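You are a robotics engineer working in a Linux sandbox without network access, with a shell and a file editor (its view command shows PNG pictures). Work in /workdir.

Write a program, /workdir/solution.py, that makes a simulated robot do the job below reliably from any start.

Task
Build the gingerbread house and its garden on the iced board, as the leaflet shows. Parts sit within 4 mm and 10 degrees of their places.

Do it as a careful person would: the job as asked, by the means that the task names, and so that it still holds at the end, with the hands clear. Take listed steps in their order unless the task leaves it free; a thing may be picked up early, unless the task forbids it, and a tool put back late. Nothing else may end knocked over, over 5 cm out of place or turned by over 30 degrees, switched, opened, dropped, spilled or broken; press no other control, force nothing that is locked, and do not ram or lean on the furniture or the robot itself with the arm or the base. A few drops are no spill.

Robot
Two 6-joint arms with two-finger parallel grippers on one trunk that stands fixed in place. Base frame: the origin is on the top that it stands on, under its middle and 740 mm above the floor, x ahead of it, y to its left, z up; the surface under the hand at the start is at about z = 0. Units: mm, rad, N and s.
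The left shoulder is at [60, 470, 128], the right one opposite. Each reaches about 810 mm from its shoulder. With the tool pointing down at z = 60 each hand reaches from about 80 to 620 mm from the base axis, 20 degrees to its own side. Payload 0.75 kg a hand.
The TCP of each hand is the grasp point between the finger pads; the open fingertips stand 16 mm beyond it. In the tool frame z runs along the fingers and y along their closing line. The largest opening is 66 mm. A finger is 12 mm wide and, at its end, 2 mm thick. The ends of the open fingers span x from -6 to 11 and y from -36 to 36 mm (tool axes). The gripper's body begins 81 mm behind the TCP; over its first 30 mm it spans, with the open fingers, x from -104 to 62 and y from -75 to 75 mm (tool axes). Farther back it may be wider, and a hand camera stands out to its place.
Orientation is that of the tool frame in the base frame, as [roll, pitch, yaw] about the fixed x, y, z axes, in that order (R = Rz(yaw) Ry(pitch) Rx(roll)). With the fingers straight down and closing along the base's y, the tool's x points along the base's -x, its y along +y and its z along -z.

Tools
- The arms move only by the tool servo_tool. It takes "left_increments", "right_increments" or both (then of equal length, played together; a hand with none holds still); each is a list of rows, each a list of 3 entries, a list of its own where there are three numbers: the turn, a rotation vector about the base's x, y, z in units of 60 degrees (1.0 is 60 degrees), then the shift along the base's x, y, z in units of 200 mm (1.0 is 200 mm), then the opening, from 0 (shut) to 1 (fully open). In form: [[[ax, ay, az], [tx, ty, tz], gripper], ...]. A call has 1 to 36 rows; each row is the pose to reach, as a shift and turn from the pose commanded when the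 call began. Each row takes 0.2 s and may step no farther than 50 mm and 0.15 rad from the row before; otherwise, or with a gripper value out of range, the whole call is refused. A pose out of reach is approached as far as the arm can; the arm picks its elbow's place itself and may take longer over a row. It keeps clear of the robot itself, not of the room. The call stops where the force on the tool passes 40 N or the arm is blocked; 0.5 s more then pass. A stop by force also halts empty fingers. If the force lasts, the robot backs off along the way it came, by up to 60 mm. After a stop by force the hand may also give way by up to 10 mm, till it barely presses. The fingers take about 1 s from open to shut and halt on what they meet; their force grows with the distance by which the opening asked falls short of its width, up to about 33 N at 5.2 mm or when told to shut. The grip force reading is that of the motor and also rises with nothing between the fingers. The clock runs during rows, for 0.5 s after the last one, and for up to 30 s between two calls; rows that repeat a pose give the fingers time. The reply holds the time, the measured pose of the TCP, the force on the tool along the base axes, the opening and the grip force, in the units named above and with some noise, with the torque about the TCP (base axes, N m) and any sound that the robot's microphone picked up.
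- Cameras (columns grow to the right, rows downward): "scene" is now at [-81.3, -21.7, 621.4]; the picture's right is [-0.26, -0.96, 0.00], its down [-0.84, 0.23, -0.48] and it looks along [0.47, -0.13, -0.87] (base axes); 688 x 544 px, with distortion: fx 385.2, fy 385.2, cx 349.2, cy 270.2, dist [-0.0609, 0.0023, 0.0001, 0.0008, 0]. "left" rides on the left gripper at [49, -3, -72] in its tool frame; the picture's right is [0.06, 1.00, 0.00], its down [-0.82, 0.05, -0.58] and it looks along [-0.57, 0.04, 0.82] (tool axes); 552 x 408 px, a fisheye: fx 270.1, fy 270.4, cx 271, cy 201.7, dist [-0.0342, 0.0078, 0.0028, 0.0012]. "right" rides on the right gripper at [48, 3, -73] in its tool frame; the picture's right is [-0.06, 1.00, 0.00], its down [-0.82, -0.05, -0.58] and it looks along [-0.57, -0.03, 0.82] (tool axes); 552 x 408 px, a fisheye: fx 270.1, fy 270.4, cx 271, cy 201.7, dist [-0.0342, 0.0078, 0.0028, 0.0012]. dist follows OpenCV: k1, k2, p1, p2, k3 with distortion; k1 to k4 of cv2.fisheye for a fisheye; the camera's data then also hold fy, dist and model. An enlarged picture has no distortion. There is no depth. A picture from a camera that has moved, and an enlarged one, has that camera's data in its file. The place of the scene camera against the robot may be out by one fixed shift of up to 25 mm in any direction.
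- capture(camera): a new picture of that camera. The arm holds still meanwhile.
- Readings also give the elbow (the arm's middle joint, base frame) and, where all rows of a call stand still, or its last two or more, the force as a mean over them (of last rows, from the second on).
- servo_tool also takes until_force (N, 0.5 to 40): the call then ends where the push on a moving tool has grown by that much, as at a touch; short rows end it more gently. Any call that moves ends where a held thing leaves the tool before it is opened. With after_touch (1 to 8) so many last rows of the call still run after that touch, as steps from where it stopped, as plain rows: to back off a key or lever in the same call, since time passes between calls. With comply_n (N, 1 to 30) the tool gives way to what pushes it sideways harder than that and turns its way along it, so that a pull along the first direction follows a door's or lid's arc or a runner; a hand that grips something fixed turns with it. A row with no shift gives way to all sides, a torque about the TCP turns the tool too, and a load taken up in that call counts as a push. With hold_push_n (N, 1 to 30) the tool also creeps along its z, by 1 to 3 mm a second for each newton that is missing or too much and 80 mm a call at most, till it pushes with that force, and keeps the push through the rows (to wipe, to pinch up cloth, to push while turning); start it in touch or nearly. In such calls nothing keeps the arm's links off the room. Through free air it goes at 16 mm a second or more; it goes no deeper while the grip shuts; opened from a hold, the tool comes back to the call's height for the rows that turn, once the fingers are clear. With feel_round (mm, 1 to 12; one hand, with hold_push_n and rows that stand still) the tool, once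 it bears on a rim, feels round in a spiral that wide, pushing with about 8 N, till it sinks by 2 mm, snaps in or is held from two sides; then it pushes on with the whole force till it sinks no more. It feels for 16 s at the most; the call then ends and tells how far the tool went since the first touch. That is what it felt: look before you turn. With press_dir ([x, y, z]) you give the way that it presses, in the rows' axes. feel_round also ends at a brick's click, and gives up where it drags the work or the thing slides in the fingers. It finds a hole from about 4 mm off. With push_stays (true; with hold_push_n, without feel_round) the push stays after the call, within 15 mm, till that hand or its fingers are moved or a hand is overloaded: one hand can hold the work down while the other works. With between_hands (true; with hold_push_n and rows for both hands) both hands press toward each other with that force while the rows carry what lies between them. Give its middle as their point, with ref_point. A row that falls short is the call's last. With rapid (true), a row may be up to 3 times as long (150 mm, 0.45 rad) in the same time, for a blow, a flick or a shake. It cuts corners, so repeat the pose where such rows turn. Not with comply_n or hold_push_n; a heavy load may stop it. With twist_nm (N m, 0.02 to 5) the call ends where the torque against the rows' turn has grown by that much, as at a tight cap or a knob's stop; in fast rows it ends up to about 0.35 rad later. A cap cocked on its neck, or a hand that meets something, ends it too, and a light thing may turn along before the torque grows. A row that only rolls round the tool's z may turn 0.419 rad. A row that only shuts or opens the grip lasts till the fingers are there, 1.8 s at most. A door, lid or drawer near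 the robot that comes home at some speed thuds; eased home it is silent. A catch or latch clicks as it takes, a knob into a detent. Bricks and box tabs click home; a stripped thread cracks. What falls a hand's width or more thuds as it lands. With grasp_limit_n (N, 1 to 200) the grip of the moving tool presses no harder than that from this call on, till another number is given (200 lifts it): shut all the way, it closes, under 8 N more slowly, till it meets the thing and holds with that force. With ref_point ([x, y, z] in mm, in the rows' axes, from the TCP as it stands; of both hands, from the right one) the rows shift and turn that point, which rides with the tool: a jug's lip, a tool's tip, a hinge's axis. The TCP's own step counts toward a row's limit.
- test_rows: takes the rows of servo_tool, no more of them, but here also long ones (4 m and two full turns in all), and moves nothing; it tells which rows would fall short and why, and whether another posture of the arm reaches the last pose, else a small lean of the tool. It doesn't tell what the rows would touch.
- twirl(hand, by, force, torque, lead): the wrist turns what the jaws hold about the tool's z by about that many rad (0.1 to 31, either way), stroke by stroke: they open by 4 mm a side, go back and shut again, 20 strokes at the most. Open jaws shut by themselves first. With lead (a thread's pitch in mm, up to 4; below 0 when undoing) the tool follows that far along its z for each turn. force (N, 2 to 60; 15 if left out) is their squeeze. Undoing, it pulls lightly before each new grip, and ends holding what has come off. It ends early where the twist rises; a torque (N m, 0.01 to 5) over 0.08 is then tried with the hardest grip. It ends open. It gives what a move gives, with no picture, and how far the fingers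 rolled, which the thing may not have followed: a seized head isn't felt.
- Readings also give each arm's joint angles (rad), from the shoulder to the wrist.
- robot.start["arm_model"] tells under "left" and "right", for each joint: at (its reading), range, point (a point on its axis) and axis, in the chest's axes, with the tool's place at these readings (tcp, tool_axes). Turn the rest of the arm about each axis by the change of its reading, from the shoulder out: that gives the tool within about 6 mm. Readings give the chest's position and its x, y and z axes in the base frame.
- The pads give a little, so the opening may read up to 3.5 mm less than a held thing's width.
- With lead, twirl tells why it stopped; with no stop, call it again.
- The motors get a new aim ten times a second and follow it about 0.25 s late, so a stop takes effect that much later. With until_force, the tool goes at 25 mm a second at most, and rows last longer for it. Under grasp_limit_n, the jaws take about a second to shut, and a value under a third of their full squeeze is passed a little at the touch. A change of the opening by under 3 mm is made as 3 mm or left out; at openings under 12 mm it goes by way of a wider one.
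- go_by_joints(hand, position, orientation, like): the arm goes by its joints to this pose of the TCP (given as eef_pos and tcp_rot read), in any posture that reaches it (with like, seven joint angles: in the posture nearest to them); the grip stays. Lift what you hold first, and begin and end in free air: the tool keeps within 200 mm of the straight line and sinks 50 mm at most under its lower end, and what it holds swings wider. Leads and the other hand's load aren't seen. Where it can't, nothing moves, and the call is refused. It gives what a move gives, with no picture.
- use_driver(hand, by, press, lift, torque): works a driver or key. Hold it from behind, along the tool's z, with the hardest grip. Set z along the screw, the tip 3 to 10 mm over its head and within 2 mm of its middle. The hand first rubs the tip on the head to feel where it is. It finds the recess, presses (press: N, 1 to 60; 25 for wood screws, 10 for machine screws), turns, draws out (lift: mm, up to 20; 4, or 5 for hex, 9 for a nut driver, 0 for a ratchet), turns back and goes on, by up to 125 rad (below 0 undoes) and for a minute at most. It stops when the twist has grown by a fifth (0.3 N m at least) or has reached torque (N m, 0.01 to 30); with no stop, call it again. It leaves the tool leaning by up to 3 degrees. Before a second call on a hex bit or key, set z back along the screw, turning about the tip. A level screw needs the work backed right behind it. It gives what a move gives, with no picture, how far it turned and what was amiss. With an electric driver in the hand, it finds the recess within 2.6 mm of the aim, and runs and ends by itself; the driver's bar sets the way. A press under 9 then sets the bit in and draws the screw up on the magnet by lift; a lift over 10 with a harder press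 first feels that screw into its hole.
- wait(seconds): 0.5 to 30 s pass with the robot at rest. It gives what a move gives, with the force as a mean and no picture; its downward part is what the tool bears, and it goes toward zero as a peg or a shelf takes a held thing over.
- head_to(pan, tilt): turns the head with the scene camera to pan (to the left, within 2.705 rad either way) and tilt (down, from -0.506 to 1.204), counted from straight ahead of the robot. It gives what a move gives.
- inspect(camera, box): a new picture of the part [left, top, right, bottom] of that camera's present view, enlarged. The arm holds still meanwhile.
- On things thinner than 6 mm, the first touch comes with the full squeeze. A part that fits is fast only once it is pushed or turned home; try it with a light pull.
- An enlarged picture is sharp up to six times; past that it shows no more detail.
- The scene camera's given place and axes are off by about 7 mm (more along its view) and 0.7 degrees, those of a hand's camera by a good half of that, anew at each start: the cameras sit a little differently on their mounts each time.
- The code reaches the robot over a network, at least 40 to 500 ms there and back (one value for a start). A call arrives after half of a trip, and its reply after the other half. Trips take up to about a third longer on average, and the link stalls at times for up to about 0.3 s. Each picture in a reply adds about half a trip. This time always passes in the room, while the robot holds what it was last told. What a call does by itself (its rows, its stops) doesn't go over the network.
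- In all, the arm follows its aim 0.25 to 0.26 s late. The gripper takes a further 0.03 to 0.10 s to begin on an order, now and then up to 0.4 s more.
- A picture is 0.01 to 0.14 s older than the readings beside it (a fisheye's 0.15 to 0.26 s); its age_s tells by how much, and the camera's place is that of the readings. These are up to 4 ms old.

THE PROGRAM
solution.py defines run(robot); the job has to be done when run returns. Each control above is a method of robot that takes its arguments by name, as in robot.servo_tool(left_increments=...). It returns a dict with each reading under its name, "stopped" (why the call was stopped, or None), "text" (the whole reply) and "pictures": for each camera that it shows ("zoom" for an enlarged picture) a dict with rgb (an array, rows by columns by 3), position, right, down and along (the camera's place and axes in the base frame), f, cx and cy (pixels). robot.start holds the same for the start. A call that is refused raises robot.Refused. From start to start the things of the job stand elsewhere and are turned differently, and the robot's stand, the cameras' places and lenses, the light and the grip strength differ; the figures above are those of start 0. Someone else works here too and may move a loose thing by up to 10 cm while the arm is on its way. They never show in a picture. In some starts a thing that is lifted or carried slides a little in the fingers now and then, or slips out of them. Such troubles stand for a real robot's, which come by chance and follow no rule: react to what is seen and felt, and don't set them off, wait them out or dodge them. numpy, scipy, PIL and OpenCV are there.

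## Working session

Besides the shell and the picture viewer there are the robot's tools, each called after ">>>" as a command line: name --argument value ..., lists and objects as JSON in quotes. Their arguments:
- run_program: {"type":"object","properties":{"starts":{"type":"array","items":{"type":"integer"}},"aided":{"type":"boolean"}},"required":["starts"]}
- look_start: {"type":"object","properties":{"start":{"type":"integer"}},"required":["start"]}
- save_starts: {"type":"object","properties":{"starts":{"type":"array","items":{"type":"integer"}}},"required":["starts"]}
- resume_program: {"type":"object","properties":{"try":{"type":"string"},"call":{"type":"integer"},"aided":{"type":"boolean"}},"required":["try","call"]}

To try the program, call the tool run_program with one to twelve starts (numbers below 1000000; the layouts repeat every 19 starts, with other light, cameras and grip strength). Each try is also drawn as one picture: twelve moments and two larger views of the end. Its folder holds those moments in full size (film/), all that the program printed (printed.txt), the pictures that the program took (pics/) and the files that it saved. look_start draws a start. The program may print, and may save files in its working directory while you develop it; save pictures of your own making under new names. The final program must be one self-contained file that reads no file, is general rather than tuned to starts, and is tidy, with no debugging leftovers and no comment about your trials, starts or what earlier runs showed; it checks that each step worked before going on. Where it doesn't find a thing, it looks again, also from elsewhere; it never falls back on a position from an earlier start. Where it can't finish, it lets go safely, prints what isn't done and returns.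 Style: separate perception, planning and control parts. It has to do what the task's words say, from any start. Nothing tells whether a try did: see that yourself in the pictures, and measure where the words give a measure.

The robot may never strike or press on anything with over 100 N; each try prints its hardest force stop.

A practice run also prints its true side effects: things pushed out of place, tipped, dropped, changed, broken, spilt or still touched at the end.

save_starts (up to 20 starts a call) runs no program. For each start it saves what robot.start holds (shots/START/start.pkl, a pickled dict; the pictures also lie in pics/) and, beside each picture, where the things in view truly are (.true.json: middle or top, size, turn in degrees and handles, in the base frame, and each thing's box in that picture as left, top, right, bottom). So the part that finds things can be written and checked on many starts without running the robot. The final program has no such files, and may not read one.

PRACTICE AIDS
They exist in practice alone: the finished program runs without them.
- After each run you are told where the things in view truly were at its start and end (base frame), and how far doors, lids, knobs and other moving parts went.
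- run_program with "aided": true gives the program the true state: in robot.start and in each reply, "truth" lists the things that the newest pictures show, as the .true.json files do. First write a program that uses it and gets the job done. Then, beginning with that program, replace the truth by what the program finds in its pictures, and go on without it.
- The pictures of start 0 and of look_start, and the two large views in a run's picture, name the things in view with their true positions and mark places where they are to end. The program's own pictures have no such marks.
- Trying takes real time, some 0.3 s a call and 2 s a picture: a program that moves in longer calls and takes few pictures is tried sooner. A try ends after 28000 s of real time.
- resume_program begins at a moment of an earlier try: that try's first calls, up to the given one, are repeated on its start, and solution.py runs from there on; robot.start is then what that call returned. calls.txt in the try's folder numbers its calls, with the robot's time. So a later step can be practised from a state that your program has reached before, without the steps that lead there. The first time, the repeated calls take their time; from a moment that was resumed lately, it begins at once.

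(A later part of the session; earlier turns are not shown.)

```bash
cd /workdir && cat src/35_search.py
```

```text
# ======================================================================================================================
# Perception: searching pictures for things
# ======================================================================================================================

WORK_AREA = np.array([[-40.0, -690.0], [740.0, 690.0]])
RACK_LOADS = {"house rack": ("wall", "wall", "door gable", "window gable"),
              "garden rack": ("fence", "fence", "man", "tree", "tree")}
BISCUITS = {name for names in RACK_LOADS.values() for name in names}
LOOSE_PARTS = ("roof", "roof", "chimney", "snowman", *("red gumdrop", "yellow gumdrop", "green gumdrop") * 2)


class Thing(Frame):
    """A named shape. It is lost while its pose isn't known."""

    def __init__(self, name, pose=np.eye(4), parent=None, lost=False):
        super().__init__(pose, None, SHAPES[name], parent)
        self.name, self.lost, self.showing = name, lost, None

    @property
    def centre(self):
        return apply(self.world, self.shape.centre)

    @property
    def points(self):
        return apply(self.world, self.shape.points)

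    def doubt_place(self, shifts, turns):
        """Set the doubt from standard deviations along and about the world's axes, at the thing's centre."""
        carry = carry_twist(shift(*-self.centre) @ self.world)
        self.doubt = carry @ spread(shifts, turns) @ carry.T

    def doubt_rest(self, size):
        """Set the doubt of a thing at rest whose place is unsure by about this many mm and degrees."""
        upright = self.world[2, 2] > 0.98
        if upright and self.name in BISCUITS:
            self.doubt = spread((size, size, 0.3), (size, 0.3, size))
        elif upright and self.parent is None:
            self.doubt_place((size, size, 0.2), (0.1, 0.1, size))
        else:
            self.doubt_place((size, size, size / 2), size)


def surroundings(points, margin):
    """The corners of a box round the points that is wider by the margin."""
    return box(*zip(points.min(0) - (margin, margin, 0), points.max(0) + (margin, margin, margin / 2)), WHITE)[0]


def is_round(name):
    return name == "snowman" or name.endswith("gumdrop")


def grounded(name, attitude):
    """The pose of a thing in this attitude on the top, with its centre over the origin."""
    shape = SHAPES[name]
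    return shift(*-apply(attitude, shape.centre)[:2], -apply(attitude, shape.points)[:, 2].min().round()) @ attitude


def fallen_attitudes(name):
    """The ways in which a part comes to rest other than standing."""
    if name in BISCUITS or name == "snowman":
        return [turn(x=np.pi / 2)]
    if name == "roof":
        return [turn(y=np.pi - 0.38), turn(x=np.pi - 0.26)]
    return [turn(x=np.pi / 2), turn(x=np.pi)] + [turn(y=np.pi / 2)] * (name == "chimney")


def resting_poses(name, step, fallen):
    """The different poses of a thing over the origin, with its yaw in steps."""
    poses = []
    for attitude in fallen_attitudes(name) if fallen else [np.eye(4)]:
        span = 2 * np.pi
        if abs(attitude[2, 2]) > 0.999 and name not in ("board", *RACK_LOADS):
            span = step if is_round(name) else np.pi
        poses += [turn(z=yaw) @ grounded(name, attitude) for yaw in np.arange(0, span - step / 2, step)]
    return poses


def pixel_grid(xs, ys):
    return np.stack(np.meshgrid(xs, ys), -1).astype(float)


def widen(mask, pixels):
    disc = cv2.getStructuringElement(cv2.MORPH_ELLIPSE, (2 * pixels + 1,) * 2)
    return cv2.dilate(mask.astype(np.uint8), disc) > 0


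def in_work_area(places, margin=0):
    return ((places[..., :2] > WORK_AREA[0] + margin) & (places[..., :2] < WORK_AREA[1] - margin)).all(-1)


def known_colours(view, bodies):
    """The colour that the known things give to each pixel, worked out on every other one."""
    grid = pixel_grid(*(np.arange(0.5, size + 0.5, 2) for size in view.size))
    colours = first_hits(view, grid.reshape(-1, 2), bodies)[1].reshape(grid.shape[:2])
    return colours.repeat(2, 0).repeat(2, 1)[:view.size[1], :view.size[0]]


def lightness(view):
    """How much brighter each pixel is than the bare top would be there, as a logarithm."""
    grid, light = pixel_grid(*(np.arange(size) for size in view.size)), view.looks[..., 3]
    across, down = np.moveaxis(grid / view.size - 0.5, -1, 0)
    terms = np.stack([np.ones_like(down), across, down, across ** 2, across * down, down ** 2], -1)
    pale = view.likeness(MARBLE) > 0.9
    top = pale & in_work_area(view.on_level(grid, 0), 60)
    top = top if top.mean() > 0.1 else pale | (pale.mean() < 0.1)
    level = np.median(light[top])
    for slack in (0.4, 0.25, 0.15):
        sure = top & (np.abs(light - level) < slack)
        known = terms[sure][::7]
        level = terms @ np.linalg.solve(known.T @ known + np.diag([1e-3] + [5] * 5), known.T @ light[sure][::7])
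    return (light - level).astype(np.float32)


def agreement(view, thing, bodies):
    """How well the view's colours agree, from 0 to 1, where a thing should show; None if too little of it would."""
    pixels = view.project(thing.points)[0]
    pixels = pixel_grid(*np.linspace(pixels.min(0), pixels.max(0), 24).T).reshape(-1, 2)
    depths, colours = first_hits(view, pixels, [thing])
    coloured = (colours != MARBLE) & (colours != WHITE)
    shows = coloured & view.holds(pixels) & (depths <= first_hits(view, pixels, bodies)[0])
    if shows.sum() <= 0.3 * coloured.sum():
        return None
    seen, drawn = pick_up(view.looks, pixels[shows, None])[:, 0, :3], LOOKS[colours[shows]]
    return 2 * (seen * drawn).sum() / (seen ** 2 + drawn ** 2).sum()


class Novelty:
    """What a view shows beyond the known things, as looks in which the bare top is zero and white is below it."""

    LOOKS = LOOKS.copy()
    LOOKS[[WHITE, BLUE], 2] = -0.3, -0.17

    def __init__(self, view, bodies):
        self.view, self.bodies, known = view, bodies, known_colours(view, bodies)
        near_known, light = widen(known != MARBLE, 3), lightness(view)
        self.looks = view.looks[..., :3].copy()
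        self.looks[..., 2] -= np.clip(1.3 * light - 0.08, 0, 0.3) * view.likeness(WHITE) * ~near_known
        busy = cv2.morphologyEx(light, cv2.MORPH_GRADIENT, np.ones((5, 5))) > 0.3
        odd = ~widen(~busy, 1) | (np.linalg.norm(self.looks, axis=2) > 0.17)
        self.cluttered = ~widen(~widen(~widen(~(odd & ~near_known), 1), 4), 3)
        for colour in np.unique(known[known != MARBLE]):
            near, look = widen(known == colour, 3), self.LOOKS[colour]
            share = np.clip(self.looks[near] @ look / (look @ look), 0, 1.45)
            misses = np.linalg.norm(self.looks[near] - share[:, None] * look, axis=1)
            self.looks[near] *= (misses > 0.1 + 0.15 * share * np.linalg.norm(look))[:, None]

    def seeds(self, shape):
        """Places in the work area, not hemmed in by clutter, where the shape's colours gather at about its size."""
        blobs = np.max([np.maximum(1 - np.linalg.norm(self.looks - look, axis=2) / np.linalg.norm(look), 0)
                        for look in self.LOOKS[np.unique(shape.colours[:shape.bulk])]], axis=0)
        middle = self.view.on_level(self.view.size / 2, 0)
        size = min(0.45 * shape.radius * self.view.f / self.view.project(middle)[1], 50)
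        peaks = cv2.GaussianBlur(blobs, (0, 0), 0.7 * size) - 0.7 * cv2.GaussianBlur(blobs, (0, 0), 2 * size)
        rows, columns = np.nonzero((peaks == cv2.dilate(peaks, np.ones((2 * int(size) + 3,) * 2))) & (peaks > 0.02))
        places = self.view.on_level(np.c_[columns, rows][np.argsort(-peaks[rows, columns])], shape.centre[2])
        angles = np.arange(16) * np.pi / 8
        ring = (shape.radius + 22) * np.c_[np.cos(angles), np.sin(angles), 0 * angles]
        return [place[:2] for place in places if in_work_area(place, 30)
                and (shape.radius > 75 or self.is_cluttered(place * (1, 1, 0) + ring).mean() < 0.6)]

    def match(self, group, place, poses):
        """Of the given poses of the group's first thing, shifted to near a place, the best one and its score up to 1."""
        view, thing, half, reach = self.view, group[0], 24, 11
        thing.pose = shift(*place) @ poses[0]
        points = np.concatenate([body.points for body in group])
        centre = np.r_[place, points[:, 2].max() / 2]
        middle, depth = view.project(centre)
        cell = 1.2 * np.linalg.norm(points - centre, axis=1).max() * view.f / depth / half
        grid = middle + cell * pixel_grid(*[np.arange(-half - reach, half + reach + 1)] * 2)
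        blur = np.hypot(1.2 / cell, 0.8)
        depths = first_hits(view, grid.reshape(-1, 2), self.bodies)[0].reshape(grid.shape[:2])
        shows = (depths > np.linalg.norm(centre - view.camera.world[:3, 3])) & view.holds(grid, 0)
        patch = cv2.GaussianBlur(pick_up(self.looks, grid) * shows[..., None], (0, 0), 0.8)
        shows = shows.astype(np.float32).clip(0.3, 1)
        power, pixels, best = (patch ** 2).sum(2), grid[reach:-reach, reach:-reach].reshape(-1, 2), (0, thing.pose)
        for pose in poses:
            thing.pose = shift(*place) @ pose
            colours = first_hits(view, pixels, group)[1].reshape(2 * half + 1, -1)
            drawn = cv2.GaussianBlur(self.LOOKS[colours], (0, 0), blur)
            window = widen(colours != MARBLE, 3 + int(blur)).astype(np.float32)
            shared, seen, sought = (cv2.matchTemplate(image, template, cv2.TM_CCORR) for image, template in
                                    ((patch, drawn), (power, window), (shows, (drawn ** 2).sum(2))))
            scores = 2 * shared / (seen + sought + 1e-3)
            if scores.max() > best[0]:
                offset = cell * (np.array(np.unravel_index(scores.argmax(), scores.shape)[::-1]) - reach)
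                best = scores.max(), shift(*view.on_level(middle + offset, centre[2]) - centre) @ thing.pose
        return best

    def candidates(self, group, fallen):
        """Likely places of the centre of the group's first thing, the best first."""
        shape, poses = group[0].shape, resting_poses(group[0].name, 20 * DEG, fallen)
        seeds, places = self.seeds(shape)[:max(600 // len(poses), 20) if shape.radius < 40 else 8], []
        for score, pose in sorted((self.match(group, place, poses) for place in seeds), key=lambda match: -match[0]):
            place = apply(pose, shape.centre)[:2]
            if score > 0.5 and all(np.linalg.norm(place - other) > shape.radius / 2 for other in places):
                places.append(place)
        return places

    def is_cluttered(self, points):
        columns, rows = np.clip(self.view.project(points)[0].round(), 0, self.view.size - 1).astype(int).T
        return self.cluttered[rows, columns]

    def clutter(self, places):
        """For places on the top, the greatest height that something unknown standing there could have."""
        heights, rising = np.zeros(len(places), np.float32), np.arange(len(places))
        for height in np.arange(0, 400, 5):
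            rising = rising[self.is_cluttered(np.c_[places[rising], np.full(len(rising), height)])]
            heights[rising] = height + 5
        return heights


def verdict(fit, things, view=None):
    """True if the fit found the things' outlines, False if it didn't, and None if too little of them should show."""
    met, sought = np.sum([fit.support(thing, view) for thing in things], axis=0)
    return None if sought < 20 else bool(met > 0.55 * sought)


class Scene:
    """The things of the job and where they are. The world's axes are the robot's, as the scene camera gives them."""

    def __init__(self):
        self.board = Thing("board", lost=True)
        self.things, self.grippers = [self.board], []
        floor, pitch = rack_layout()
        for name, load in RACK_LOADS.items():
            rack = Thing(name, lost=True)
            self.things += [rack] + [Thing(part, shift(0, (index - (len(load) - 1) / 2) * pitch, floor), rack, True)
                                     for index, part in enumerate(load)]
        self.things += [Thing(name, lost=True) for name in LOOSE_PARTS]

    @property
    def known(self):
        return [thing for thing in self.things if not thing.lost]

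    @property
    def bodies(self):
        return self.known + self.grippers

    def group(self, thing):
        """The thing and all that stands on it."""
        return [thing] + [other for other in self.things if other is not thing and other.rides_on(thing)]

    def lose(self, thing):
        thing.attach(None)
        for member in self.group(thing):
            member.lost, member.showing = True, None

    def confirm(self, eye, thing):
        """Look closely at a known thing and correct its pose. It is lost if it should show there and doesn't."""
        targets = [member for member in self.group(thing) if not member.lost]
        view = eye.view(surroundings(np.concatenate([target.points for target in targets]), 15))
        thing.doubt_rest(0.7 if thing.parent is self.board else 2.5)
        fit = Fit([thing], [(view, targets)], self.bodies).seek(shift(*thing.centre), (9, 9, 0, 0, 0, 10))
        seen = verdict(fit, targets)
        LOG("confirm", thing.name, seen, fit.departure() / np.repeat([1, DEG], 3), fit=fit)
        if not seen:
            fit.undo()
        if seen is False and (thing.parent is not self.board or (agreement(view, thing, self.bodies) or 1) < 0.7):
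            self.lose(thing)

    def examine(self, eye, thing, place, fallen):
        """Look closely at a place. If the lost thing is there, it is found."""
        group, bodies = self.group(thing), self.bodies
        thing.pose, reach = shift(*place), thing.shape.radius + 20
        top = max(member.points[:, 2].max() for member in group)
        view = eye.view(box(*(middle + np.multiply(SIDES, reach) for middle in place), (0, top), WHITE)[0])
        novelty, poses = Novelty(view, bodies), resting_poses(thing.name, 15 * DEG, fallen)
        pose = novelty.match(group, place, poses)[1]
        place = apply(pose, thing.shape.centre)[:2]
        poses = [turn(z=yaw * DEG) @ shift(*-place) @ pose for yaw in np.arange(-9, 10, 3)]
        (score, pose), fits = novelty.match(group, place, poses), []
        for quarter in range(4 if thing is self.board else 1):
            thing.pose = pose @ turn(z=quarter * np.pi / 2)
            loose = fallen or not eye.settled
            thing.doubt_place((8, 8, 15 if loose else 0.2), (6, 6, 8) if loose else (0.1, 0.1, 8))
            fit = Fit([thing], [(view, group)], bodies + group).scan(shift(*thing.centre), (12, 12, 0, 0, 0, 6)).refine()
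            met, sought = np.sum([fit.support(member) for member in group], axis=0)
            fits.append((met / max(sought, 1), thing.pose, verdict(fit, group), fit))
        share, thing.pose, seen, fit = max(fits, key=lambda entry: entry[0])
        LOG("examine", thing.name, place.round(), round(score, 2), round(share, 2), fit=fit)
        if seen and score + share > 1.45:
            for member in group:
                member.lost = False
        return not thing.lost

    def search(self, eye, things, fallen=False, view=None):
        """Look for those of the things that are lost in a camera's whole view."""
        view = view or eye.view()
        for name in dict.fromkeys(thing.name for thing in things):
            lost = [thing for thing in things if thing.name == name and thing.lost]
            if lost:
                for place in Novelty(view, self.bodies).candidates(self.group(lost[0]), fallen)[:len(lost) + 3]:
                    if lost and self.examine(eye, lost[0], place, fallen):
                        lost.pop(0)

    def review(self, eye, view):
        """Check that the known things are still where they were, and search for those that are lost."""
        for thing in self.known:
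            share = None if thing.lost else agreement(view, thing, self.bodies)
            if share is not None and share < (0.65 if thing.showing is None else thing.showing - 0.05):
                LOG("agreement", thing.name, share, thing.showing)
                self.confirm(eye, thing)
            thing.showing = share
        self.search(eye, [thing for thing in self.things if thing.parent is None], view=view)

    def level(self, eye):
        """Correct the scene camera's pose so that the board, as that camera found it, lies flat on the top."""
        flat = shift(*self.board.pose[:2, 3]) @ turn(z=yaw_of(self.board.pose))
        eye.frame.pose, self.board.pose = flat @ inverse(self.board.pose) @ eye.frame.pose, flat
        eye.settled = True
```

```bash
cd /workdir && cat src/40_planning.py src/55_eye.py
```

```text
# ======================================================================================================================
# Planning: where the parts belong, how they can be held, and how the arms get there
# ======================================================================================================================

Seat = namedtuple("Seat", "label name pose aside")
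Grasps = namedtuple("Grasps", "poses widths lifts costs")
Plan = namedtuple("Plan", "cost arm grasp goal kind taker taking")

PAD = np.array([3.0, 0.0, 13.0])
FULL_OPENING, FINGER_GAP = 66.0, 4.7


def leaflet_seats():
    """The parts' places on the board in the leaflet's order. aside leads clear of a taller neighbour on the way in."""
    layout = board_layout()
    top, house = layout["top"], layout["house"]
    sides = {"left": -1, "right": 1}
    slope, eave, ridge = 40.1 * DEG, (64.6, 0, 49.6), 98.3

    def seat(label, name, x, y, pose=np.eye(4), aside=0.0):
        return Seat(f"{label} {name}".strip(), name, shift(x, y, top) @ pose, np.array([0, aside, 0]))

    def pair(name, x, y, pose=np.eye(4), aside=0.0):
        return [seat(label, name, side * x, y, turn(z=(1 - side) * np.pi / 2) @ pose, aside)
                for label, side in sides.items()]

    x, y, pitch = layout["path"]
    return [seat("", "window gable", 0, house + layout["gable"]),
            *pair("wall", layout["wall"], house, turn(z=np.pi / 2), -5),
            seat("", "door gable", 0, house - layout["gable"], aside=-5),
            *pair("roof", 0, house, shift(*eave) @ turn(y=slope) @ shift(x=-41)),
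            seat("", "chimney", 0, house, shift(z=ridge)),
            *pair("tree", *layout["tree"]),
            seat("", "snowman", *layout["snowman"]), seat("", "man", *layout["man"]),
            *(place for row, colour in enumerate(("red", "yellow", "green"))
              for place in pair(f"{colour} gumdrop", x, y - row * pitch)),
            *pair("fence", *layout["fence"])]


def symmetries(name):
    count = 24 if is_round(name) else 2
    return np.array([turn(z=2 * np.pi * index / count) for index in range(count)])


def squeeze(name):
    """A grip that holds a part without harm: sweets dent, and a roof is held by its sweet."""
    return 11 if name in BISCUITS or name == "chimney" else 6


def way_out(pose):
    """The direction in which the fingers come to a part in this pose and leave it."""
    return pose[:3, 2] if pose[2, 2] > 0.7 else UP


def gripper_cloud():
    """Points on the gripper, the side to which each moves as it opens, and the clearance that each needs."""
    sections = np.array([(16, -1.8, 8.1, 0, 1.7), (-45, -24.1, 20.1, 6.1, 28.6), (-81, -30, 30, 6.1, 30)])
    points = []
    for z in (16, 12, 7, 1, -6, -14, -23, -33, -45, -57, -69):
        left, right, inner, outer = (np.interp(-z, -sections[:, 0], sizes) for sizes in sections[:, 1:].T)
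        corners = [(left, inner), (right, inner), (left, outer), ((left + right) / 2, outer), (right, outer)]
        points += [(x, side * y, z, side) for x, y in corners for side in SIDES]
    for sizes in hand_boxes():
        steps = [np.linspace(low, high, int((high - low) / spacing) + 2) for (low, high), spacing in zip(sizes, (22, 22, 60))]
        points += [(*point, 0) for point in itertools.product(*steps)
                   if point[2] == sizes[2][1] or (point[0] in sizes[0] and point[1] in sizes[1])]
    points = np.array(points, np.float32)
    return points[:, :3], points[:, 3:] * np.float32([0, 0.5, 0]), np.minimum(2 + 0.05 * (16 - points[:, 2]), 10)


CLOUD, CLOUD_SIDES, CLOUD_NEEDS = gripper_cloud()


def gripper_points(tools, openings):
    tools = tools.astype(np.float32)
    points = CLOUD + CLOUD_SIDES * np.float32(openings)[..., None, None]
    return points @ np.swapaxes(tools[..., :3, :3], -1, -2) + tools[..., None, :3, 3]


def pinch_spots(name):
    """Where a part can be pinched: a frame whose y is the closing line, the width there, and a cost."""
    gable = [(0, 82), (18, 68), (38, 52)]
    faces = {"wall": [(0, 33), (0, 44), (22, 45)], "tree": [(0, 56), (0, 40), (6, 39), (11, 20)], "window gable": gable,
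             "man": [(0, 53), (0, 37), (15, 41)], "fence": [(0, 16.5), (8, 23), (24, 23)], "door gable": gable}
    across = turn(z=np.pi / 2)
    spots = [(shift(x, 0, z), THICKNESS, 0.015 * abs(x) + 0.1 * rank)
             for rank, spot in enumerate(faces.get(name, [])) for x, z in {spot, (-spot[0], spot[1])}]
    if name == "fence":
        spots += [(shift(z=21) @ across, 57.0, 1.2)]
    if name == "chimney":
        spots += [(shift(z=28), 23.8, 0), (shift(z=28) @ across, 33.6, 0.1)]
    height, width = {"roof": (12, 18), "snowman": (14, 25)}.get(name, (9, 17.8))
    return spots or [(shift(z=height) @ turn(z=yaw), width, 0) for yaw in np.arange(12) * np.pi / 12]


@functools.cache
def grasps_of(name):
    """The tool's poses in a part's axes at which the open gripper is clear of the part and of the icing at its foot."""
    shape, found = SHAPES[name], []
    tilts = np.arange(-60, 61, 12) if is_round(name) or name == "roof" else np.arange(-120, 121, 10)
    for (spot, width, cost), tilt, flip in itertools.product(pinch_spots(name), tilts, (0, np.pi)):
        pose = spot @ turn(y=tilt * DEG) @ TOOL_DOWN @ turn(z=flip) @ shift(*-PAD)
        if name not in BISCUITS:
            lowest = 8.0 if name == "roof" else 6.2
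            pose = shift(z=max(lowest - gripper_points(pose, width)[:10, 2].min(), 0)) @ pose
        if (shape.clearance(gripper_points(pose, width + 2 * FINGER_GAP)) > 0.5 * CLOUD_NEEDS).all():
            lifts = np.arange(30, 150, 5)
            shut = gripper_points(pose, 0)[:80] + lifts[:, None, None] * UP
            lift = lifts[(shape.clearance(shut.reshape(-1, 3)).reshape(len(lifts), -1).min(1) > 5).argmax()]
            found.append((pose, width, lift, cost))
    return Grasps(*map(np.array, zip(*found)))


@functools.cache
def skin(name):
    """Points all over a part, some 8 mm apart."""
    shape = SHAPES[name]
    axes = [np.linspace(low, high, int((high - low) / 8) + 2) for low, high in zip(shape.low, shape.high)]
    points = np.stack(np.meshgrid(*axes), -1).reshape(-1, 3)
    return points[shape.clearance(points) < 4]


def some(grasps, chosen):
    return Grasps(*(values[chosen] for values in grasps))


class Heights:
    """The height of what stands at each cell of the work area, and the greatest heights within growing radii."""

    CELL, RADII, FAR = 1.5, np.array([1, 2, 3, 4, 6, 8, 11, 14]), 21.0
    SIZE = (np.ptp(WORK_AREA, axis=0) / CELL).astype(int)
    PLACES = WORK_AREA[0] + CELL * (np.moveaxis(np.indices(SIZE), 0, -1) + 0.5)

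    def __init__(self, clutter, bodies):
        top = clutter.copy()
        for body in bodies:
            low, high = self.cells(body.points.min(0)), self.cells(body.points.max(0)) + 1
            window = slice(low[0], high[0]), slice(low[1], high[1])
            eye = np.r_[body.centre[:2], 1e5]
            rays = unit(np.c_[self.PLACES[window].reshape(-1, 2) - eye[:2], np.full(top[window].size, -eye[2])])
            depths = body.shape.cast(apply(inverse(body.world), eye), rays @ body.world[:3, :3], False)[0]
            top[window] = np.maximum(top[window], (eye[2] + depths * rays[:, 2]).reshape(top[window].shape))
        discs = (cv2.getStructuringElement(cv2.MORPH_ELLIPSE, (2 * radius + 1,) * 2) for radius in self.RADII)
        self.levels = np.stack([cv2.dilate(top, disc) for disc in discs], -1)
        self.gaps = np.float32([-np.inf, *self.CELL * self.RADII[:-1]])

    @classmethod
    def of_clutter(cls, novelty, columns):
        """The heights of unknown things. Whatever seems very tall is a leaflet, which leans back from its foot."""
        heights = novelty.clutter(cls.PLACES.reshape(-1, 2)).reshape(cls.SIZE)
        for column in columns:
            heights[np.linalg.norm(cls.PLACES - column.centre[:2], axis=2) < column.shape.high[0] + 25] = 0
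        tall = ~widen(~widen(heights > 200, 14), 14)
        return np.where(tall, 45 + 2.1 * cls.CELL * tall.cumsum(0), heights).astype(np.float32)

    def cells(self, points):
        return np.clip((points[..., :2] - WORK_AREA[0]) / self.CELL, 0, self.SIZE - 1).astype(int)

    def clearance(self, points):
        cells = self.cells(points)
        above = points[..., 2:] - self.levels[cells[..., 0], cells[..., 1]]
        return np.minimum(np.maximum(above, self.gaps).min(-1), self.FAR)


class Planner:
    """Chooses grasps, goals and paths among the things of one height map. A cost of inf means that it can't be done."""

    DETOUR, CROSSING = 2.0, 20.0

    def __init__(self, heights, arms):
        self.heights, self.arms = heights, arms

    def clearances(self, arm, joints, openings, cargo=np.zeros((0, 3))):
        """The clearances of the gripper's points, and the least of those of the forearm and of what is carried."""
        _, elbow, wrist, tool = arm.linkage.links(joints + arm.model.bend(joints))
        tool = arm.model.foot @ tool
        forearm = apply(arm.model.foot, np.linspace(wrist, elbow, 12, axis=-2)[..., :9, :]) - 32 * UP
        cargo = cargo @ np.swapaxes(tool[..., :3, :3], -1, -2) + tool[..., None, :3, 3]
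        return (self.heights.clearance(gripper_points(tool, openings)),
                self.heights.clearance(np.concatenate([forearm, cargo], -2)).min(-1))

    def leeway(self, arm, joints, openings):
        """The clearance of gripper and forearm as a multiple of what they need, up to 2."""
        hand, forearm = self.clearances(arm, joints, openings)
        return np.minimum(np.minimum((hand / CLOUD_NEEDS).min(-1), forearm / 10), 2)

    def route(self, arm, start, goal, opening, cargo):
        """The legs of a way between two sets of joint angles: up, across and down. None if there is no such way."""
        def clearance(joints):
            hand, rest = self.clearances(arm, joints, opening, cargo)
            return np.minimum(hand.min(-1), rest)

        ends = []
        for end in (start, goal):
            column = arm.linkage.raised(end, np.arange(0.0, 261, 20))
            leeway = self.leeway(arm, column, opening)
            ends.append(column[np.cumprod(leeway >= 0.7 * min(leeway[0], 1), dtype=bool)])
        best, needed = (8, None), self.CROSSING
        for up, down in sorted(itertools.product(*(range(len(column)) for column in ends)), key=sum):
            steps = int(np.abs(ends[0][up] - ends[1][down]).max() / 0.025) + 2
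            across = np.linspace(ends[0][up], ends[1][down], steps)
            if clearance(across[::4]).min() > best[0] and (least := clearance(across).min()) > best[0]:
                best = least, [ends[0][:up + 1], across[-1:], ends[1][down::-1]]
            if best[0] >= needed:
                break
        return best[1]

    def costs(self, arm, poses, grasps):
        """For each pose of a part and each grasp, the cost of holding it there and of coming and going."""
        tools = poses[:, None] @ grasps.poses
        lifted = tools.copy()
        lifted[..., :3, 3] += np.array([way_out(pose) for pose in poses])[:, None] * grasps.lifts[:, None]
        joints, lifted = arm.model.joints(tools), arm.model.joints(lifted)
        room = np.minimum(arm.linkage.room(joints), arm.linkage.room(lifted))
        tilts = np.arccos(np.clip(-tools[..., 2, 2], -1, 1))
        costs = np.full(room.shape, np.inf)
        reached = np.argwhere((room > 0.02) & (tilts < 80 * DEG) & (np.abs(joints - lifted).max(-1) < 0.6))
        for first in range(0, len(reached), 1000):
            chosen = tuple(reached[first:first + 1000].T)
            leeway = self.leeway(arm, joints[chosen], grasps.widths[chosen[1]] + 2 * FINGER_GAP)
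            costs[chosen] = np.where(leeway > 0.7, (2 - leeway) ** 2, np.inf)
        return costs + 0.5 * tilts ** 2 + np.maximum(1 - room / 0.15, 0) ** 2 + arm.aversion(joints)

    def vantage(self, arm, target):
        """The joint angles from which the hand's camera sees the target and the arm's model has the most to learn."""
        sight, tools = inverse(arm.tool.world) @ arm.eye.frame.world, []
        for tilt, heading, yaw, distance in itertools.product((0.2, 0.6), range(6), np.arange(12) / 2, (270, 340)):
            attitude = turn(z=heading) @ turn(y=tilt) @ turn(z=yaw) @ TOOL_DOWN @ turn(*to_twist(sight)[3:])
            tools.append(shift(*target) @ attitude @ shift(z=-distance) @ inverse(sight))
        tools, best = np.array(tools), (-np.inf, None)
        joints = arm.model.joints(tools[tools[:, 2, 3] > (150 if arm.model.sightings else 195)])
        joints = joints[arm.linkage.room(joints) > 0.12]
        for posture in joints[self.leeway(arm, joints, FULL_OPENING) >= 2]:
            gain = np.linalg.slogdet(arm.model.doubt(posture))[1] if arm.model.sightings else 0
            best = max(best, (gain - 0.4 * np.abs(posture - arm.joints).max(), posture), key=lambda entry: entry[0])
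        return best[1]

    def holds(self, part):
        """For each arm, the grasps with the cost of taking the part by them where it lies."""
        grasps = grasps_of(part.name)
        return {arm: grasps._replace(costs=grasps.costs + self.costs(arm, part.world[None], grasps)[0])
                for arm in self.arms}

    def plan(self, name, holds, goal):
        """The cheapest way to the goal: straight there, or by way of the top or the other hand."""
        goals, best = goal @ symmetries(name), Plan(np.inf, *[None] * 6)
        holds = {arm: some(grasps, np.isfinite(grasps.costs)) for arm, grasps in holds.items()
                 if np.isfinite(grasps.costs).any()}
        for arm, grasps in holds.items():
            totals = grasps.costs + self.costs(arm, goals, grasps)
            pose, grasp = np.unravel_index(totals.argmin(), totals.shape)
            if totals.min() < best.cost:
                best = Plan(totals.min(), arm, some(grasps, grasp), goals[pose], "seat", None, None)
        if best.cost < self.DETOUR + 0.5 or not holds:
            return best
        for taker in self.arms:
            takings = grasps_of(name)
            takings = takings._replace(costs=takings.costs + self.costs(taker, goals[:2], takings).min(0))
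            for arm, grasps in holds.items():
                if np.isfinite(takings.costs).any() and (arm is not taker or name not in BISCUITS):
                    best = min(best, self.detour(name, arm, grasps, taker, takings), key=lambda plan: plan.cost)
        return best

    def detour(self, name, arm, grasps, taker, takings):
        grasps, takings = (some(options, np.argsort(options.costs)[:min(np.isfinite(options.costs).sum(), 100)])
                           for options in (grasps, takings))
        in_air = name in BISCUITS
        poses = self.meeting_poses(name) if in_air else self.free_poses(name)
        if not len(poses):
            return Plan(np.inf, *[None] * 6)
        totals = ((grasps.costs + self.costs(arm, poses, grasps))[:, :, None]
                  + (takings.costs + self.costs(taker, poses, takings))[:, None] + self.DETOUR)
        if in_air:
            totals += crowding(grasps, takings)
        pose, grasp, taking = np.unravel_index(totals.argmin(), totals.shape)
        return Plan(totals.min(), arm, some(grasps, grasp), poses[pose], "hand" if in_air else "top",
                    taker, some(takings, taking))

    @staticmethod
    def meeting_poses(name):
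        return np.array([shift(x, y, 220) @ turn(z=yaw) @ turn(x=lean) @ shift(*-SHAPES[name].centre)
                         for x, y in ((300, 0), (370, 0)) for yaw in np.arange(12) * np.pi / 6
                         for lean in (0, -0.8, 0.8)])

    def free_poses(self, name):
        """Poses in which a part would stand well clear of other things, between the arms."""
        places = pixel_grid(np.arange(110, 520, 30), np.arange(-240, 241, 30)).reshape(-1, 2)
        disc = pixel_grid(*[np.linspace(-1, 1, 9)] * 2).reshape(-1, 2)
        disc = (SHAPES[name].radius - 3) * disc[np.linalg.norm(disc, axis=1) <= 1]
        cells = self.heights.cells(places[:, None] + disc)
        places = places[self.heights.levels[cells[..., 0], cells[..., 1], -2].max(1) < 1]
        places = places[np.argsort(np.linalg.norm((places - (240, 0)) * (0.6, 1), axis=1))[:24]]
        return np.array([shift(*place) @ turn(z=yaw) for place in places for yaw in np.arange(12) * np.pi / 6])


def crowding(grasps, takings):
    """For each pair of grasps on one part, the cost of the two grippers' nearness."""
    costs = np.zeros((len(grasps.poses), len(takings.poses)))
    points = gripper_points(takings.poses, takings.widths + 2 * FINGER_GAP)
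    for row, (pose, width) in enumerate(zip(grasps.poses, grasps.widths)):
        local = apply(inverse(pose), points).reshape(-1, 3)
        gaps = [SHAPES["hand"].clearance(local)] + [
            SHAPES[f"finger {side}"].clearance(local - (0, side * width / 2, 0)) for side in SIDES]
        leeway = (np.min(gaps, axis=0).reshape(points.shape[:2]) / (CLOUD_NEEDS + 3)).min(1)
        costs[row] = np.where(leeway > 1, np.maximum(2 - leeway, 0) ** 2, np.inf)
    return costs


# ======================================================================================================================
# Control: cameras
# ======================================================================================================================

def camera_pose(picture):
    pose = shift(*picture["position"])
    pose[:3, :3] = Rotation.from_matrix(np.c_[picture["right"], picture["down"], picture["along"]]).as_matrix()
    return pose


class Eye:
    """One of the robot's cameras. It is settled once its pose has been corrected from its own pictures."""

    def __init__(self, robot, name, mount=None):
        self.robot, self.name, self.mount, self.settled = robot, name, mount, False
        picture = robot.capture(camera=name)["pictures"][name]
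        self.frame = Frame(camera_pose(picture))
        self.frame.attach(mount)
        self.cast, self.size = colour_cast(picture["rgb"]), np.array(picture["rgb"].shape[1::-1])
        self.matrix = np.array([[picture["f"], 0, picture["cx"]], [0, picture["fy"], picture["cy"]], [0, 0, 1]])
        self.lens = cv2.fisheye if picture["model"] == "fisheye" else cv2
        self.distortion = np.array(picture["dist"], float)

    def view(self, points=None):
        """A new picture without distortion, enlarged on the given points of the world or else of all in view."""
        low, high = np.zeros(2), self.size
        if points is not None:
            local = apply(inverse(self.frame.world), points)
            local[:, 2] = np.maximum(local[:, 2], 0.7 * np.linalg.norm(local[:, :2], axis=1))
            pixels = self.lens.projectPoints(local[None], np.zeros(3), np.zeros(3), self.matrix, self.distortion)[0]
            low, high = (np.clip(ends, 0, self.size) for ends in (pixels.min((0, 1)), pixels.max((0, 1))))
            half = np.maximum((high - low) / 2, self.size / 12)
            middle = np.clip((high + low) / 2, half, self.size - half)
            low, high = middle - half, middle + half
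        reply = self.robot.inspect(camera=self.name, box=[int(value) for value in (*low, *high)])
        return View(reply["pictures"]["zoom"], self.frame, self.cast, self.mount)
```

```bash
cd /workdir && cat src/60_control.py src/70_job.py
```

```text
# ======================================================================================================================
# Control: arms
# ======================================================================================================================

ARM_SIDES = {"left": 1, "right": -1}
BRISK, STEADY, SLOW, GENTLE = 42.0, 32.0, 9.0, 3.0


class Setback(Exception):
    """A step didn't work. The job then takes stock and tries again."""


class Friction:
    """How far each joint rests from its command: a band that is set by the joint's load and tuned from the readings."""

    MIDDLES = np.array([[0, 3.0, 7.2, 0.3, -0.5, 0], [0, 29.0, 0, 9.0, 6.0, 0]]) / 1000
    HALF_WIDTHS = np.array([[2.7, 8.8, 7.9, 2.3, 3.7, 3.6], [0, 16.0, 0, 0, 0, 0]]) / 1000

    def __init__(self, linkage):
        self.linkage, self.tuning = linkage, np.zeros(6)

    def lag(self, joints, ways):
        """Reading minus command after a move in these directions; a way of 0 gives the middle of the band."""
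        loads = self.linkage.loads(joints)
        middle = self.MIDDLES[0] + self.MIDDLES[1] * loads + self.tuning
        return middle - ways * (self.HALF_WIDTHS[0] + self.HALF_WIDTHS[1] * np.abs(loads))

    def learn(self, ways, errors):
        self.tuning += 0.12 * np.abs(ways) * np.clip(errors, -0.01, 0.01)


class Arm:
    """One arm. Its tool frame follows the readings through the arm's model and a correction from the latest look."""

    READING_WEIGHT = np.linalg.inv(spread(0.12, 0.05))
    JOINT_WEIGHT = np.eye(6) / 0.00055 ** 2

    def __init__(self, robot, side):
        self.robot, self.side, self.sign = robot, side, ARM_SIDES[side]
        self.model = ArmModel((60, 470 * self.sign, 128))
        self.linkage, self.friction = self.model.linkage, Friction(self.model.linkage)
        self.home = self.linkage.joints(shift(290, 480 * self.sign, 270) @ TOOL_DOWN)
        self.tool, self.correction = Frame(np.eye(4)), np.eye(4)
        self.hand = Thing("hand", parent=self.tool)
        self.fingers = [Thing(f"finger {side}", parent=self.tool) for side in SIDES]
        self.opening, self.mishaps = FULL_OPENING, []
        self.eye = self.cargo = self.grasp = None
        self.read(robot.start)
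        self.anchor()

    def read(self, reply):
        pose = shift(*reply[f"{self.side}_eef_pos"])
        pose[:3, :3] = Rotation.from_euler("xyz", reply[f"{self.side}_tcp_rot"]).as_matrix()
        joints = np.delete(reply[f"{self.side}_joint angles"], 2) * np.where([1, 0, 0, 1, 0, 1], -self.sign, 1)
        slopes = self.linkage.jacobian(joints)
        pull = slopes.T @ self.READING_WEIGHT @ between(self.linkage.tool(joints), pose)
        self.joints = joints + np.linalg.solve(self.JOINT_WEIGHT + slopes.T @ self.READING_WEIGHT @ slopes, pull)
        self.width = reply[f"{self.side}_grip_width"]
        self.correct(self.correction)
        for side, finger in zip(SIDES, self.fingers):
            finger.pose = shift(y=side * self.width / 2)

    def correct(self, correction):
        self.correction, self.tool.pose = correction, self.model.tool(self.joints) @ correction

    def trust_look(self):
        """Keep the tool's pose that a fit has given, for the moves near by."""
        self.correct(inverse(self.model.tool(self.joints)) @ self.tool.pose)

    def joints_for(self, tool):
        return self.model.joints(tool @ inverse(self.correction))

    def aversion(self, joints):
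        """The cost of postures near those in which something went wrong."""
        return sum(1.5 * np.exp(-((joints - mishap) ** 2).sum(-1) / 0.25 ** 2) for mishap in self.mishaps)

    def anchor(self):
        """Command the pose in which the arm rests, so that the command is known."""
        self.command = self.joints - self.friction.lag(self.joints, np.zeros(6))
        pose = self.linkage.tool(self.command)
        with contextlib.suppress(self.robot.Refused):
            self.read(self.robot.go_by_joints(hand=self.side, position=pose[:3, 3].tolist(),
                                              orientation=Rotation.from_matrix(pose[:3, :3]).as_euler("xyz").tolist()))

    def send(self, commands, **options):
        start = self.linkage.tool(self.command)
        rows = [[(to_twist(pose @ inverse(start))[3:] / (60 * DEG)).tolist(),
                 ((pose - start)[:3, 3] / 200).tolist(), self.opening / FULL_OPENING]
                for pose in self.linkage.tool(np.array(commands))]
        reply = self.robot.servo_tool(**{f"{self.side}_increments": rows}, **options)
        self.command = commands[-1]
        self.read(reply)
        if reply["stopped"] or "out of reach" in reply["text"]:
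            self.robot.wait(seconds=1.5)
            self.mishaps.append(self.joints)
            self.anchor()
            raise Setback(f"the {self.side} arm was stopped: {reply['stopped'] or 'out of reach'}")

    def steps(self, corners, pace):
        """Joint angles after the first corner and through the others, at most pace mm apart."""
        path = []
        for start, end in zip(corners, corners[1:]):
            poses = self.linkage.tool(np.linspace(start, end, 13))
            moves = np.linalg.norm([between(*pair).reshape(2, 3) for pair in zip(poses, poses[1:])], axis=2).max(0)
            path += list(np.linspace(start, end, int(12 * max(moves * (1, 340)) / pace) + 2)[1:])
        return path

    def follow(self, legs, pace, touching=False):
        """Go through legs of joint angles, with a pause after each. The commands lead the joints by their friction."""
        path = [self.joints]
        for leg in legs:
            path += self.steps([path[-1], *leg], pace) + [leg[-1]]
        resting, ways, commands = self.joints, np.zeros(6), [self.command]
        for joints in path[1:-1]:
            moving = np.abs(joints - resting) > 0.0009
            ways = np.where(moving, np.sign(joints - resting), ways)
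            slack = moving * (resting - self.friction.lag(resting, ways) - commands[-1])
            if np.abs(slack).max() > 0.008:
                commands.append(commands[-1] + 0.8 * slack)
            resting = np.where(moving, joints, resting)
            commands.append(np.where(ways, resting - self.friction.lag(joints, ways), commands[-1]))
        commands = self.steps(commands, 48)
        for first in range(0, len(commands), 36):
            self.send(commands[first:first + 36])
        LOG("move", self.side, path[0], commands[0], path[-1], ways, self.command, self.joints, touching)
        if not touching:
            self.friction.learn(ways, self.joints - resting)

    def glide(self, tools, pace, touching=False):
        """Go in straight lines through these poses of the tool."""
        legs = []
        for start, end in zip([self.tool.pose, *tools], tools):
            count = int(np.linalg.norm((end - start)[:3, 3]) / pace) + 2
            legs.append(self.joints_for(np.array([blend(start, end, share) for share in np.linspace(0, 1, count)[1:]])))
        if self.linkage.room(np.concatenate(legs)).min() < min(self.linkage.room(self.joints), 0) - 0.01:
            self.mishaps.append(self.joints)
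            raise Setback(f"the {self.side} arm can't reach on from here")
        self.follow(legs, 1.5 * pace, touching)

    def miss(self, tool, frame):
        """The twist by which a frame that rides on the tool is off where it would be with the tool at this pose."""
        return between(tool @ frame, self.tool.pose @ frame)

    def settle(self, tool, frame, slack):
        """Correct the tool's pose until the frame is within the slack of its place along each of its axes."""
        for _ in range(2):
            if (np.abs(self.miss(tool, frame)[:3]) > slack).any():
                self.glide([tool], GENTLE)
        LOG("settle", self.side, self.miss(tool, frame) / np.repeat([1, DEG], 3))

    def open(self, opening):
        self.opening = min(opening, FULL_OPENING)
        self.send([self.command])

    def shut(self, force):
        self.opening = 0
        self.send([self.command], grasp_limit_n=force)


# ======================================================================================================================
# The job
# ======================================================================================================================

def misplacement(part, goal):
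    """How far a part is from a goal, as a share of what is accepted."""
    twists = np.array([between(pose, part.world) for pose in goal @ symmetries(part.name)])
    distance = np.linalg.norm(part.centre - apply(goal, part.shape.centre))
    angle = np.linalg.norm(twists[:, 3:5] if is_round(part.name) else twists[:, 3:], axis=1).min()
    return max(distance / 3.2, angle / (8 * DEG))


class Job:
    TRIES, HOVER = 7, 13.0

    def __init__(self, robot):
        self.robot, self.scene, self.seats = robot, Scene(), leaflet_seats()
        self.arms = [Arm(robot, side) for side in ARM_SIDES]
        self.columns = [Thing("mast")] + [Thing("pedestal", shift(*arm.linkage.shoulder[:2])) for arm in self.arms]
        self.head, self.clutter = None, np.zeros(Heights.SIZE, np.float32)

    # Getting ready

    def wake(self):
        """Bring the arms out of the scene camera's way, and find the things."""
        for arm in self.arms:
            rise = np.linspace(0, max(245 - arm.tool.pose[2, 3], 0), 3)
            arm.follow([arm.linkage.raised(arm.joints, rise), [arm.home]], BRISK)
        self.robot.head_to(pan=0, tilt=1.05)
        self.head = Eye(self.robot, "scene")
        for arm in self.arms:
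            arm.eye = Eye(self.robot, arm.side, arm.hand)
            self.scene.grippers += [arm.hand, *arm.fingers]
        self.scene.search(self.head, [self.scene.board])
        self.scene.level(self.head)
        self.take_stock()

    def calibrate(self, arm):
        """Learn where the hand's camera sits from the fingers, and the arm's errors from the board."""
        board = self.scene.board
        for visit in range(12):
            if len(arm.model.sightings) < 6:
                self.travel(arm, self.planner(arm).vantage(arm, board.centre))
                if visit == 0:
                    self.align_eye(arm)
                arm.tool.doubt = spread(15, 4)
                fit = Fit([arm.tool], [(arm.eye.view(board.points), [board])], self.scene.bodies)
                spans = np.array([0, 0, 0, 9, 9, 6]) / (1 + len(arm.model.sightings) / 2)
                if verdict(fit.scan(arm.eye.frame.world, spans).refine((20, 12, 8, 5, 3)), [board]):
                    fit.accept()
                    misfit = arm.model.learn(arm.joints, arm.tool.pose, arm.tool.doubt)
                    LOG("learn", arm.side, misfit)
                LOG("calibrate", arm.side, fit.departure() / np.repeat([1, DEG], 3), fit=fit)
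                arm.correct(np.eye(4))
        self.travel(arm, arm.home)

    def align_eye(self, arm):
        arm.eye.frame.doubt = spread(3.5, 0.8)
        for opening in (20, 42, FULL_OPENING):
            arm.open(opening)
            ends = box((-15, 15), np.multiply(SIDES, opening / 2 + 18), (-22, 22), BLACK)[0]
            fit = Fit([arm.eye.frame], [(arm.eye.view(apply(arm.tool.pose, ends)), arm.fingers)], arm.fingers)
            if verdict(fit.seek(arm.eye.frame.world, (9, 9, 8, 0, 0, 0)), arm.fingers):
                fit.accept()
            else:
                fit.undo()
            LOG("align", arm.side, fit.departure() / np.repeat([1, DEG], 3), fit=fit)

    # Looking and moving

    def take_stock(self):
        """With the arms out of the way, check the known things, search for lost ones and map what else is about."""
        for arm in sorted(self.arms, key=self.check_cargo) * 3:
            if np.abs(arm.joints - arm.home).max() > 0.05:
                with contextlib.suppress(Setback):
                    self.travel(arm, arm.home)
            self.check_cargo(arm)
        view = self.head.view()
        self.scene.review(self.head, view)
        self.clutter = Heights.of_clutter(Novelty(view, self.scene.bodies), self.columns)

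    def check_cargo(self, arm):
        if arm.cargo and arm.width < 0.4 * arm.grasp.widths:
            self.scene.lose(arm.cargo)
            arm.cargo = None
        return arm.cargo is not None

    def planner(self, arm=None, without=None):
        """A planner among all things but the given one; for one arm's moves, the other hand is among them."""
        bodies = self.columns + (self.scene.bodies if arm else self.scene.known)
        bodies = [body for body in bodies if body is not without and not (arm and body.rides_on(arm.tool))]
        return Planner(Heights(self.clutter, bodies), self.arms)

    def travel(self, arm, joints, descend=True):
        cargo = apply(arm.cargo.pose, skin(arm.cargo.name)) if arm.cargo else np.zeros((0, 3))
        legs = self.planner(arm).route(arm, arm.joints, joints, max(arm.width, arm.opening), cargo)
        if legs is None and joints is arm.home:
            legs = [arm.linkage.raised(arm.joints, np.arange(0.0, 181, 20)), [joints]]
        if legs is None:
            arm.mishaps.append(joints)
            raise Setback("there is no free way")
        arm.follow(legs[:None if descend else 2], STEADY if arm.cargo else BRISK)

    def sight(self, arm, focus, eyes):
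        """Pictures of some points, with the tool's pose and doubt as the arm's model gives them."""
        arm.correct(np.eye(4))
        arm.tool.doubt = arm.model.doubt(arm.joints) + spread(0.6, 0.15)
        return [eye.view(surroundings(focus, 18)) for eye in eyes]

    def sight_board(self, arm, focus):
        """Pictures of some points by the board, from which the poses of the board and the tool are corrected."""
        board, views = self.scene.board, self.sight(arm, focus, (arm.eye, self.head))
        board.doubt_rest(1)
        fit = Fit([board, arm.tool], [(view, [board]) for view in views], self.scene.bodies).refine()
        LOG("  board", fit.departure()[:6] / np.repeat([1, DEG], 3), arm=arm, fit=fit)
        if verdict(fit, [board]) is False:
            fit.undo()
            raise Setback("the board isn't where it was")
        fit.accept()
        return views

    def locate(self, arm, part, views):
        """Correct the poses of a part and of the tool from pictures. Gives the verdict on the part."""
        LOG("shot", self, arm, part, views)
        if part.parent in [other.tool for other in self.arms]:
            pivot, spans = part.parent.pose @ shift(*PAD), (14, 0, 14, 0, 12, 0)
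            carry = carry_twist(shift(*-PAD) @ part.pose)
            part.doubt = carry @ spread((1, 0.4, 1), (1, 1, 1) if part.name in BISCUITS else 2) @ carry.T
        else:
            pivot, spans = shift(*part.centre), (10, 10, 0, 0, 0, 8)
            part.doubt_rest(2)
        sights = [(view, [part] + arm.fingers * (view.mount is None)) for view in views]
        fit = Fit([part, arm.tool], sights, self.scene.bodies).seek(pivot, spans)
        verdicts = [verdict(fit, [part], view) for view in views]
        seen = any(verdicts) or (False if False in verdicts else None)
        LOG("locate", part.name, seen, fit.departure()[:6] / np.repeat([1, DEG], 3), arm=arm, fit=fit, part=part)
        fit.accept() if seen else fit.undo()
        arm.trust_look()
        return seen

    # Handling a part

    def take(self, arm, part, grasp, way):
        """Grip a part, coming from the side to which the way points."""
        arm.opening = opening = min(grasp.widths + 2 * FINGER_GAP, FULL_OPENING)
        self.travel(arm, arm.joints_for(shift(*way) @ part.world @ grasp.poses))
        if self.locate(arm, part, self.sight(arm, part.points, [arm.eye])) is False:
            arm.mishaps.append(arm.joints)
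            raise Setback(f"the {part.name} isn't where it was")
        tool = part.world @ grasp.poses
        arm.glide([shift(*way) @ tool, tool], SLOW)
        arm.settle(tool, shift(*PAD), (1.8, 1.3, 1.8))
        if np.linalg.norm(arm.miss(tool, shift(*PAD))[:3]) < 3.5:
            arm.shut(squeeze(part.name))
        LOG("gripped", part.name, arm.width, grasp.widths, arm.miss(tool, shift(*PAD)) / np.repeat([1, DEG], 3))
        if abs(arm.width - grasp.widths + 0.5) > 2.5 + 0.05 * grasp.widths:
            arm.mishaps.append(arm.joints)
            arm.open(opening)
            arm.glide([shift(*way) @ arm.tool.pose], SLOW)
            raise Setback(f"the fingers missed the {part.name}")
        slide = arm.miss(tool, shift(*PAD)) * (1, 0, 1, 0, 1, 0)
        part.parent, part.pose = arm.tool, inverse(grasp.poses @ shift(*PAD) @ from_twist(slide) @ shift(*-PAD))
        arm.cargo, arm.grasp = part, grasp

    def release(self, arm, way):
        arm.cargo = None
        arm.open(arm.grasp.widths + 2 * FINGER_GAP)
        arm.glide([shift(*way) @ arm.tool.pose], SLOW)

    def look_at_cargo(self, arm, goal, sight):
        part = arm.cargo
        LOG("width", arm.width)
        if not self.check_cargo(arm):
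            raise Setback(f"the {part.name} slipped out")
        if self.locate(arm, part, sight(arm, np.r_[part.points, apply(goal, part.shape.points)])) is False:
            raise Setback(f"the {part.name} isn't seen in the fingers")

    def sight_both(self, arm, focus):
        return self.sight(arm, focus, (arm.eye, self.head))

    def set_down(self, arm, goal, aside, parent):
        """Carry the cargo over its goal, line it up by sight, lower it and let go."""
        part, way, sight = arm.cargo, way_out(goal), self.sight_board if parent else self.sight_both
        place = Frame(goal)
        place.attach(parent)

        def tool(height, offset=0):
            return shift(*height * way + offset) @ place.world @ inverse(part.pose)

        for descend in (False, True):
            self.travel(arm, arm.joints_for(tool(self.HOVER, aside)), descend)
            self.look_at_cargo(arm, place.world, sight)
        arm.settle(tool(self.HOVER), part.pose, (1.2, 1.0, 3))
        for height in (4.5, 0.6):
            arm.glide([tool(height)], GENTLE, touching=True)
            miss = arm.miss(tool(height), part.pose)
            LOG("lowered", part.name, miss / np.repeat([1, DEG], 3))
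            if miss[2] > 2.7:
                arm.glide([tool(self.HOVER)], SLOW)
                raise Setback(f"the {part.name} didn't go home")
        part.parent, part.pose, part.showing = parent, place.pose, None
        self.release(arm, arm.grasp.lifts * way)
        if self.locate(arm, part, sight(arm, part.points)) is False:
            raise Setback(f"the {part.name} didn't stay")
        LOG("placed", part.name, between(place.world, part.world) / np.repeat([1, DEG], 3))

    def hand_over(self, plan):
        giver, part = plan.arm, plan.arm.cargo
        self.travel(giver, giver.joints_for(plan.goal @ inverse(part.pose)))
        self.look_at_cargo(giver, plan.goal, self.sight_both)
        self.take(plan.taker, part, plan.taking, -60 * (part.world @ plan.taking.poses)[:3, 2])
        self.release(giver, -60 * giver.tool.pose[:3, 2])

    # The leaflet's steps

    def goal_of(self, seat):
        return self.scene.board.world @ seat.pose

    def filler(self, seat):
        """The part that sits in a seat, if one does."""
        return next((part for part in self.scene.known
                     if part.name == seat.name and misplacement(part, self.goal_of(seat)) < 1), None)

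    def next_seat(self):
        """The first empty seat, or the first for the part that is in a hand."""
        names = [arm.cargo.name for arm in self.arms if arm.cargo]
        return next((seat for seat in self.seats if seat.name in (names or [seat.name]) and not self.filler(seat)), None)

    def choose(self, seat):
        """The part for a seat, and the plan for it."""
        goal, options = self.goal_of(seat), []
        for arm in self.arms:
            if arm.cargo:
                held = Grasps(*(np.array([value]) for value in (inverse(arm.cargo.pose), *arm.grasp[1:])))
                return arm.cargo, self.planner(without=arm.cargo).plan(seat.name, {arm: held}, goal)
        seated = [self.filler(other) for other in self.seats]
        parts = [part for part in self.scene.known if part.name == seat.name and part not in seated]
        in_the_way = [part for part in parts if np.linalg.norm(part.centre - apply(goal, part.shape.centre)) < 18]
        for part in in_the_way or parts:
            planner = self.planner(without=part)
            options.append((part, planner.plan(seat.name, planner.holds(part), goal)))
        if not options:
            raise Setback(f"no {seat.name} is to be seen")
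        return min(options, key=lambda option: option[1].cost)

    def fill(self, seat):
        part, plan = self.choose(seat)
        if not plan.arm:
            raise Setback(f"the {part.name} can't be brought there")
        arm = plan.arm
        LOG("plan", seat.label, arm.side, plan.kind, plan.cost, to_twist(plan.grasp.poses), plan.grasp.lifts)
        if not arm.cargo:
            self.scene.confirm(self.head, part)
            if part.lost:
                raise Setback(f"the {part.name} has moved")
            way = way_out(part.world)
            self.take(arm, part, plan.grasp, plan.grasp.lifts * way)
            arm.glide([shift(*20 * way) @ arm.tool.pose], SLOW)
        if plan.kind == "hand":
            self.hand_over(plan)
        elif plan.kind == "top":
            self.set_down(arm, plan.goal, 0, None)
        else:
            board = self.scene.board
            self.set_down(arm, plan.goal, board.pose[:3, :3] @ seat.aside, board)

    def build(self):
        tries = dict.fromkeys((seat.label for seat in self.seats), 0)
        while (seat := self.next_seat()) and tries[seat.label] < self.TRIES:
            tries[seat.label] += 1
            LOG("step", seat.label, job=self)
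            try:
                self.fill(seat)
            except Setback as setback:
                print(f"{seat.label}: {setback}")
            self.take_stock()
        return [seat.label for seat in self.seats if not self.filler(seat)]


def run(robot):
    job = Job(robot)
    job.wake()
    for arm in job.arms:
        job.calibrate(arm)
    job.take_stock()
    missing = job.build()
    print("Not done: " + ", ".join(missing) if missing else "The house and its garden are built.")
```

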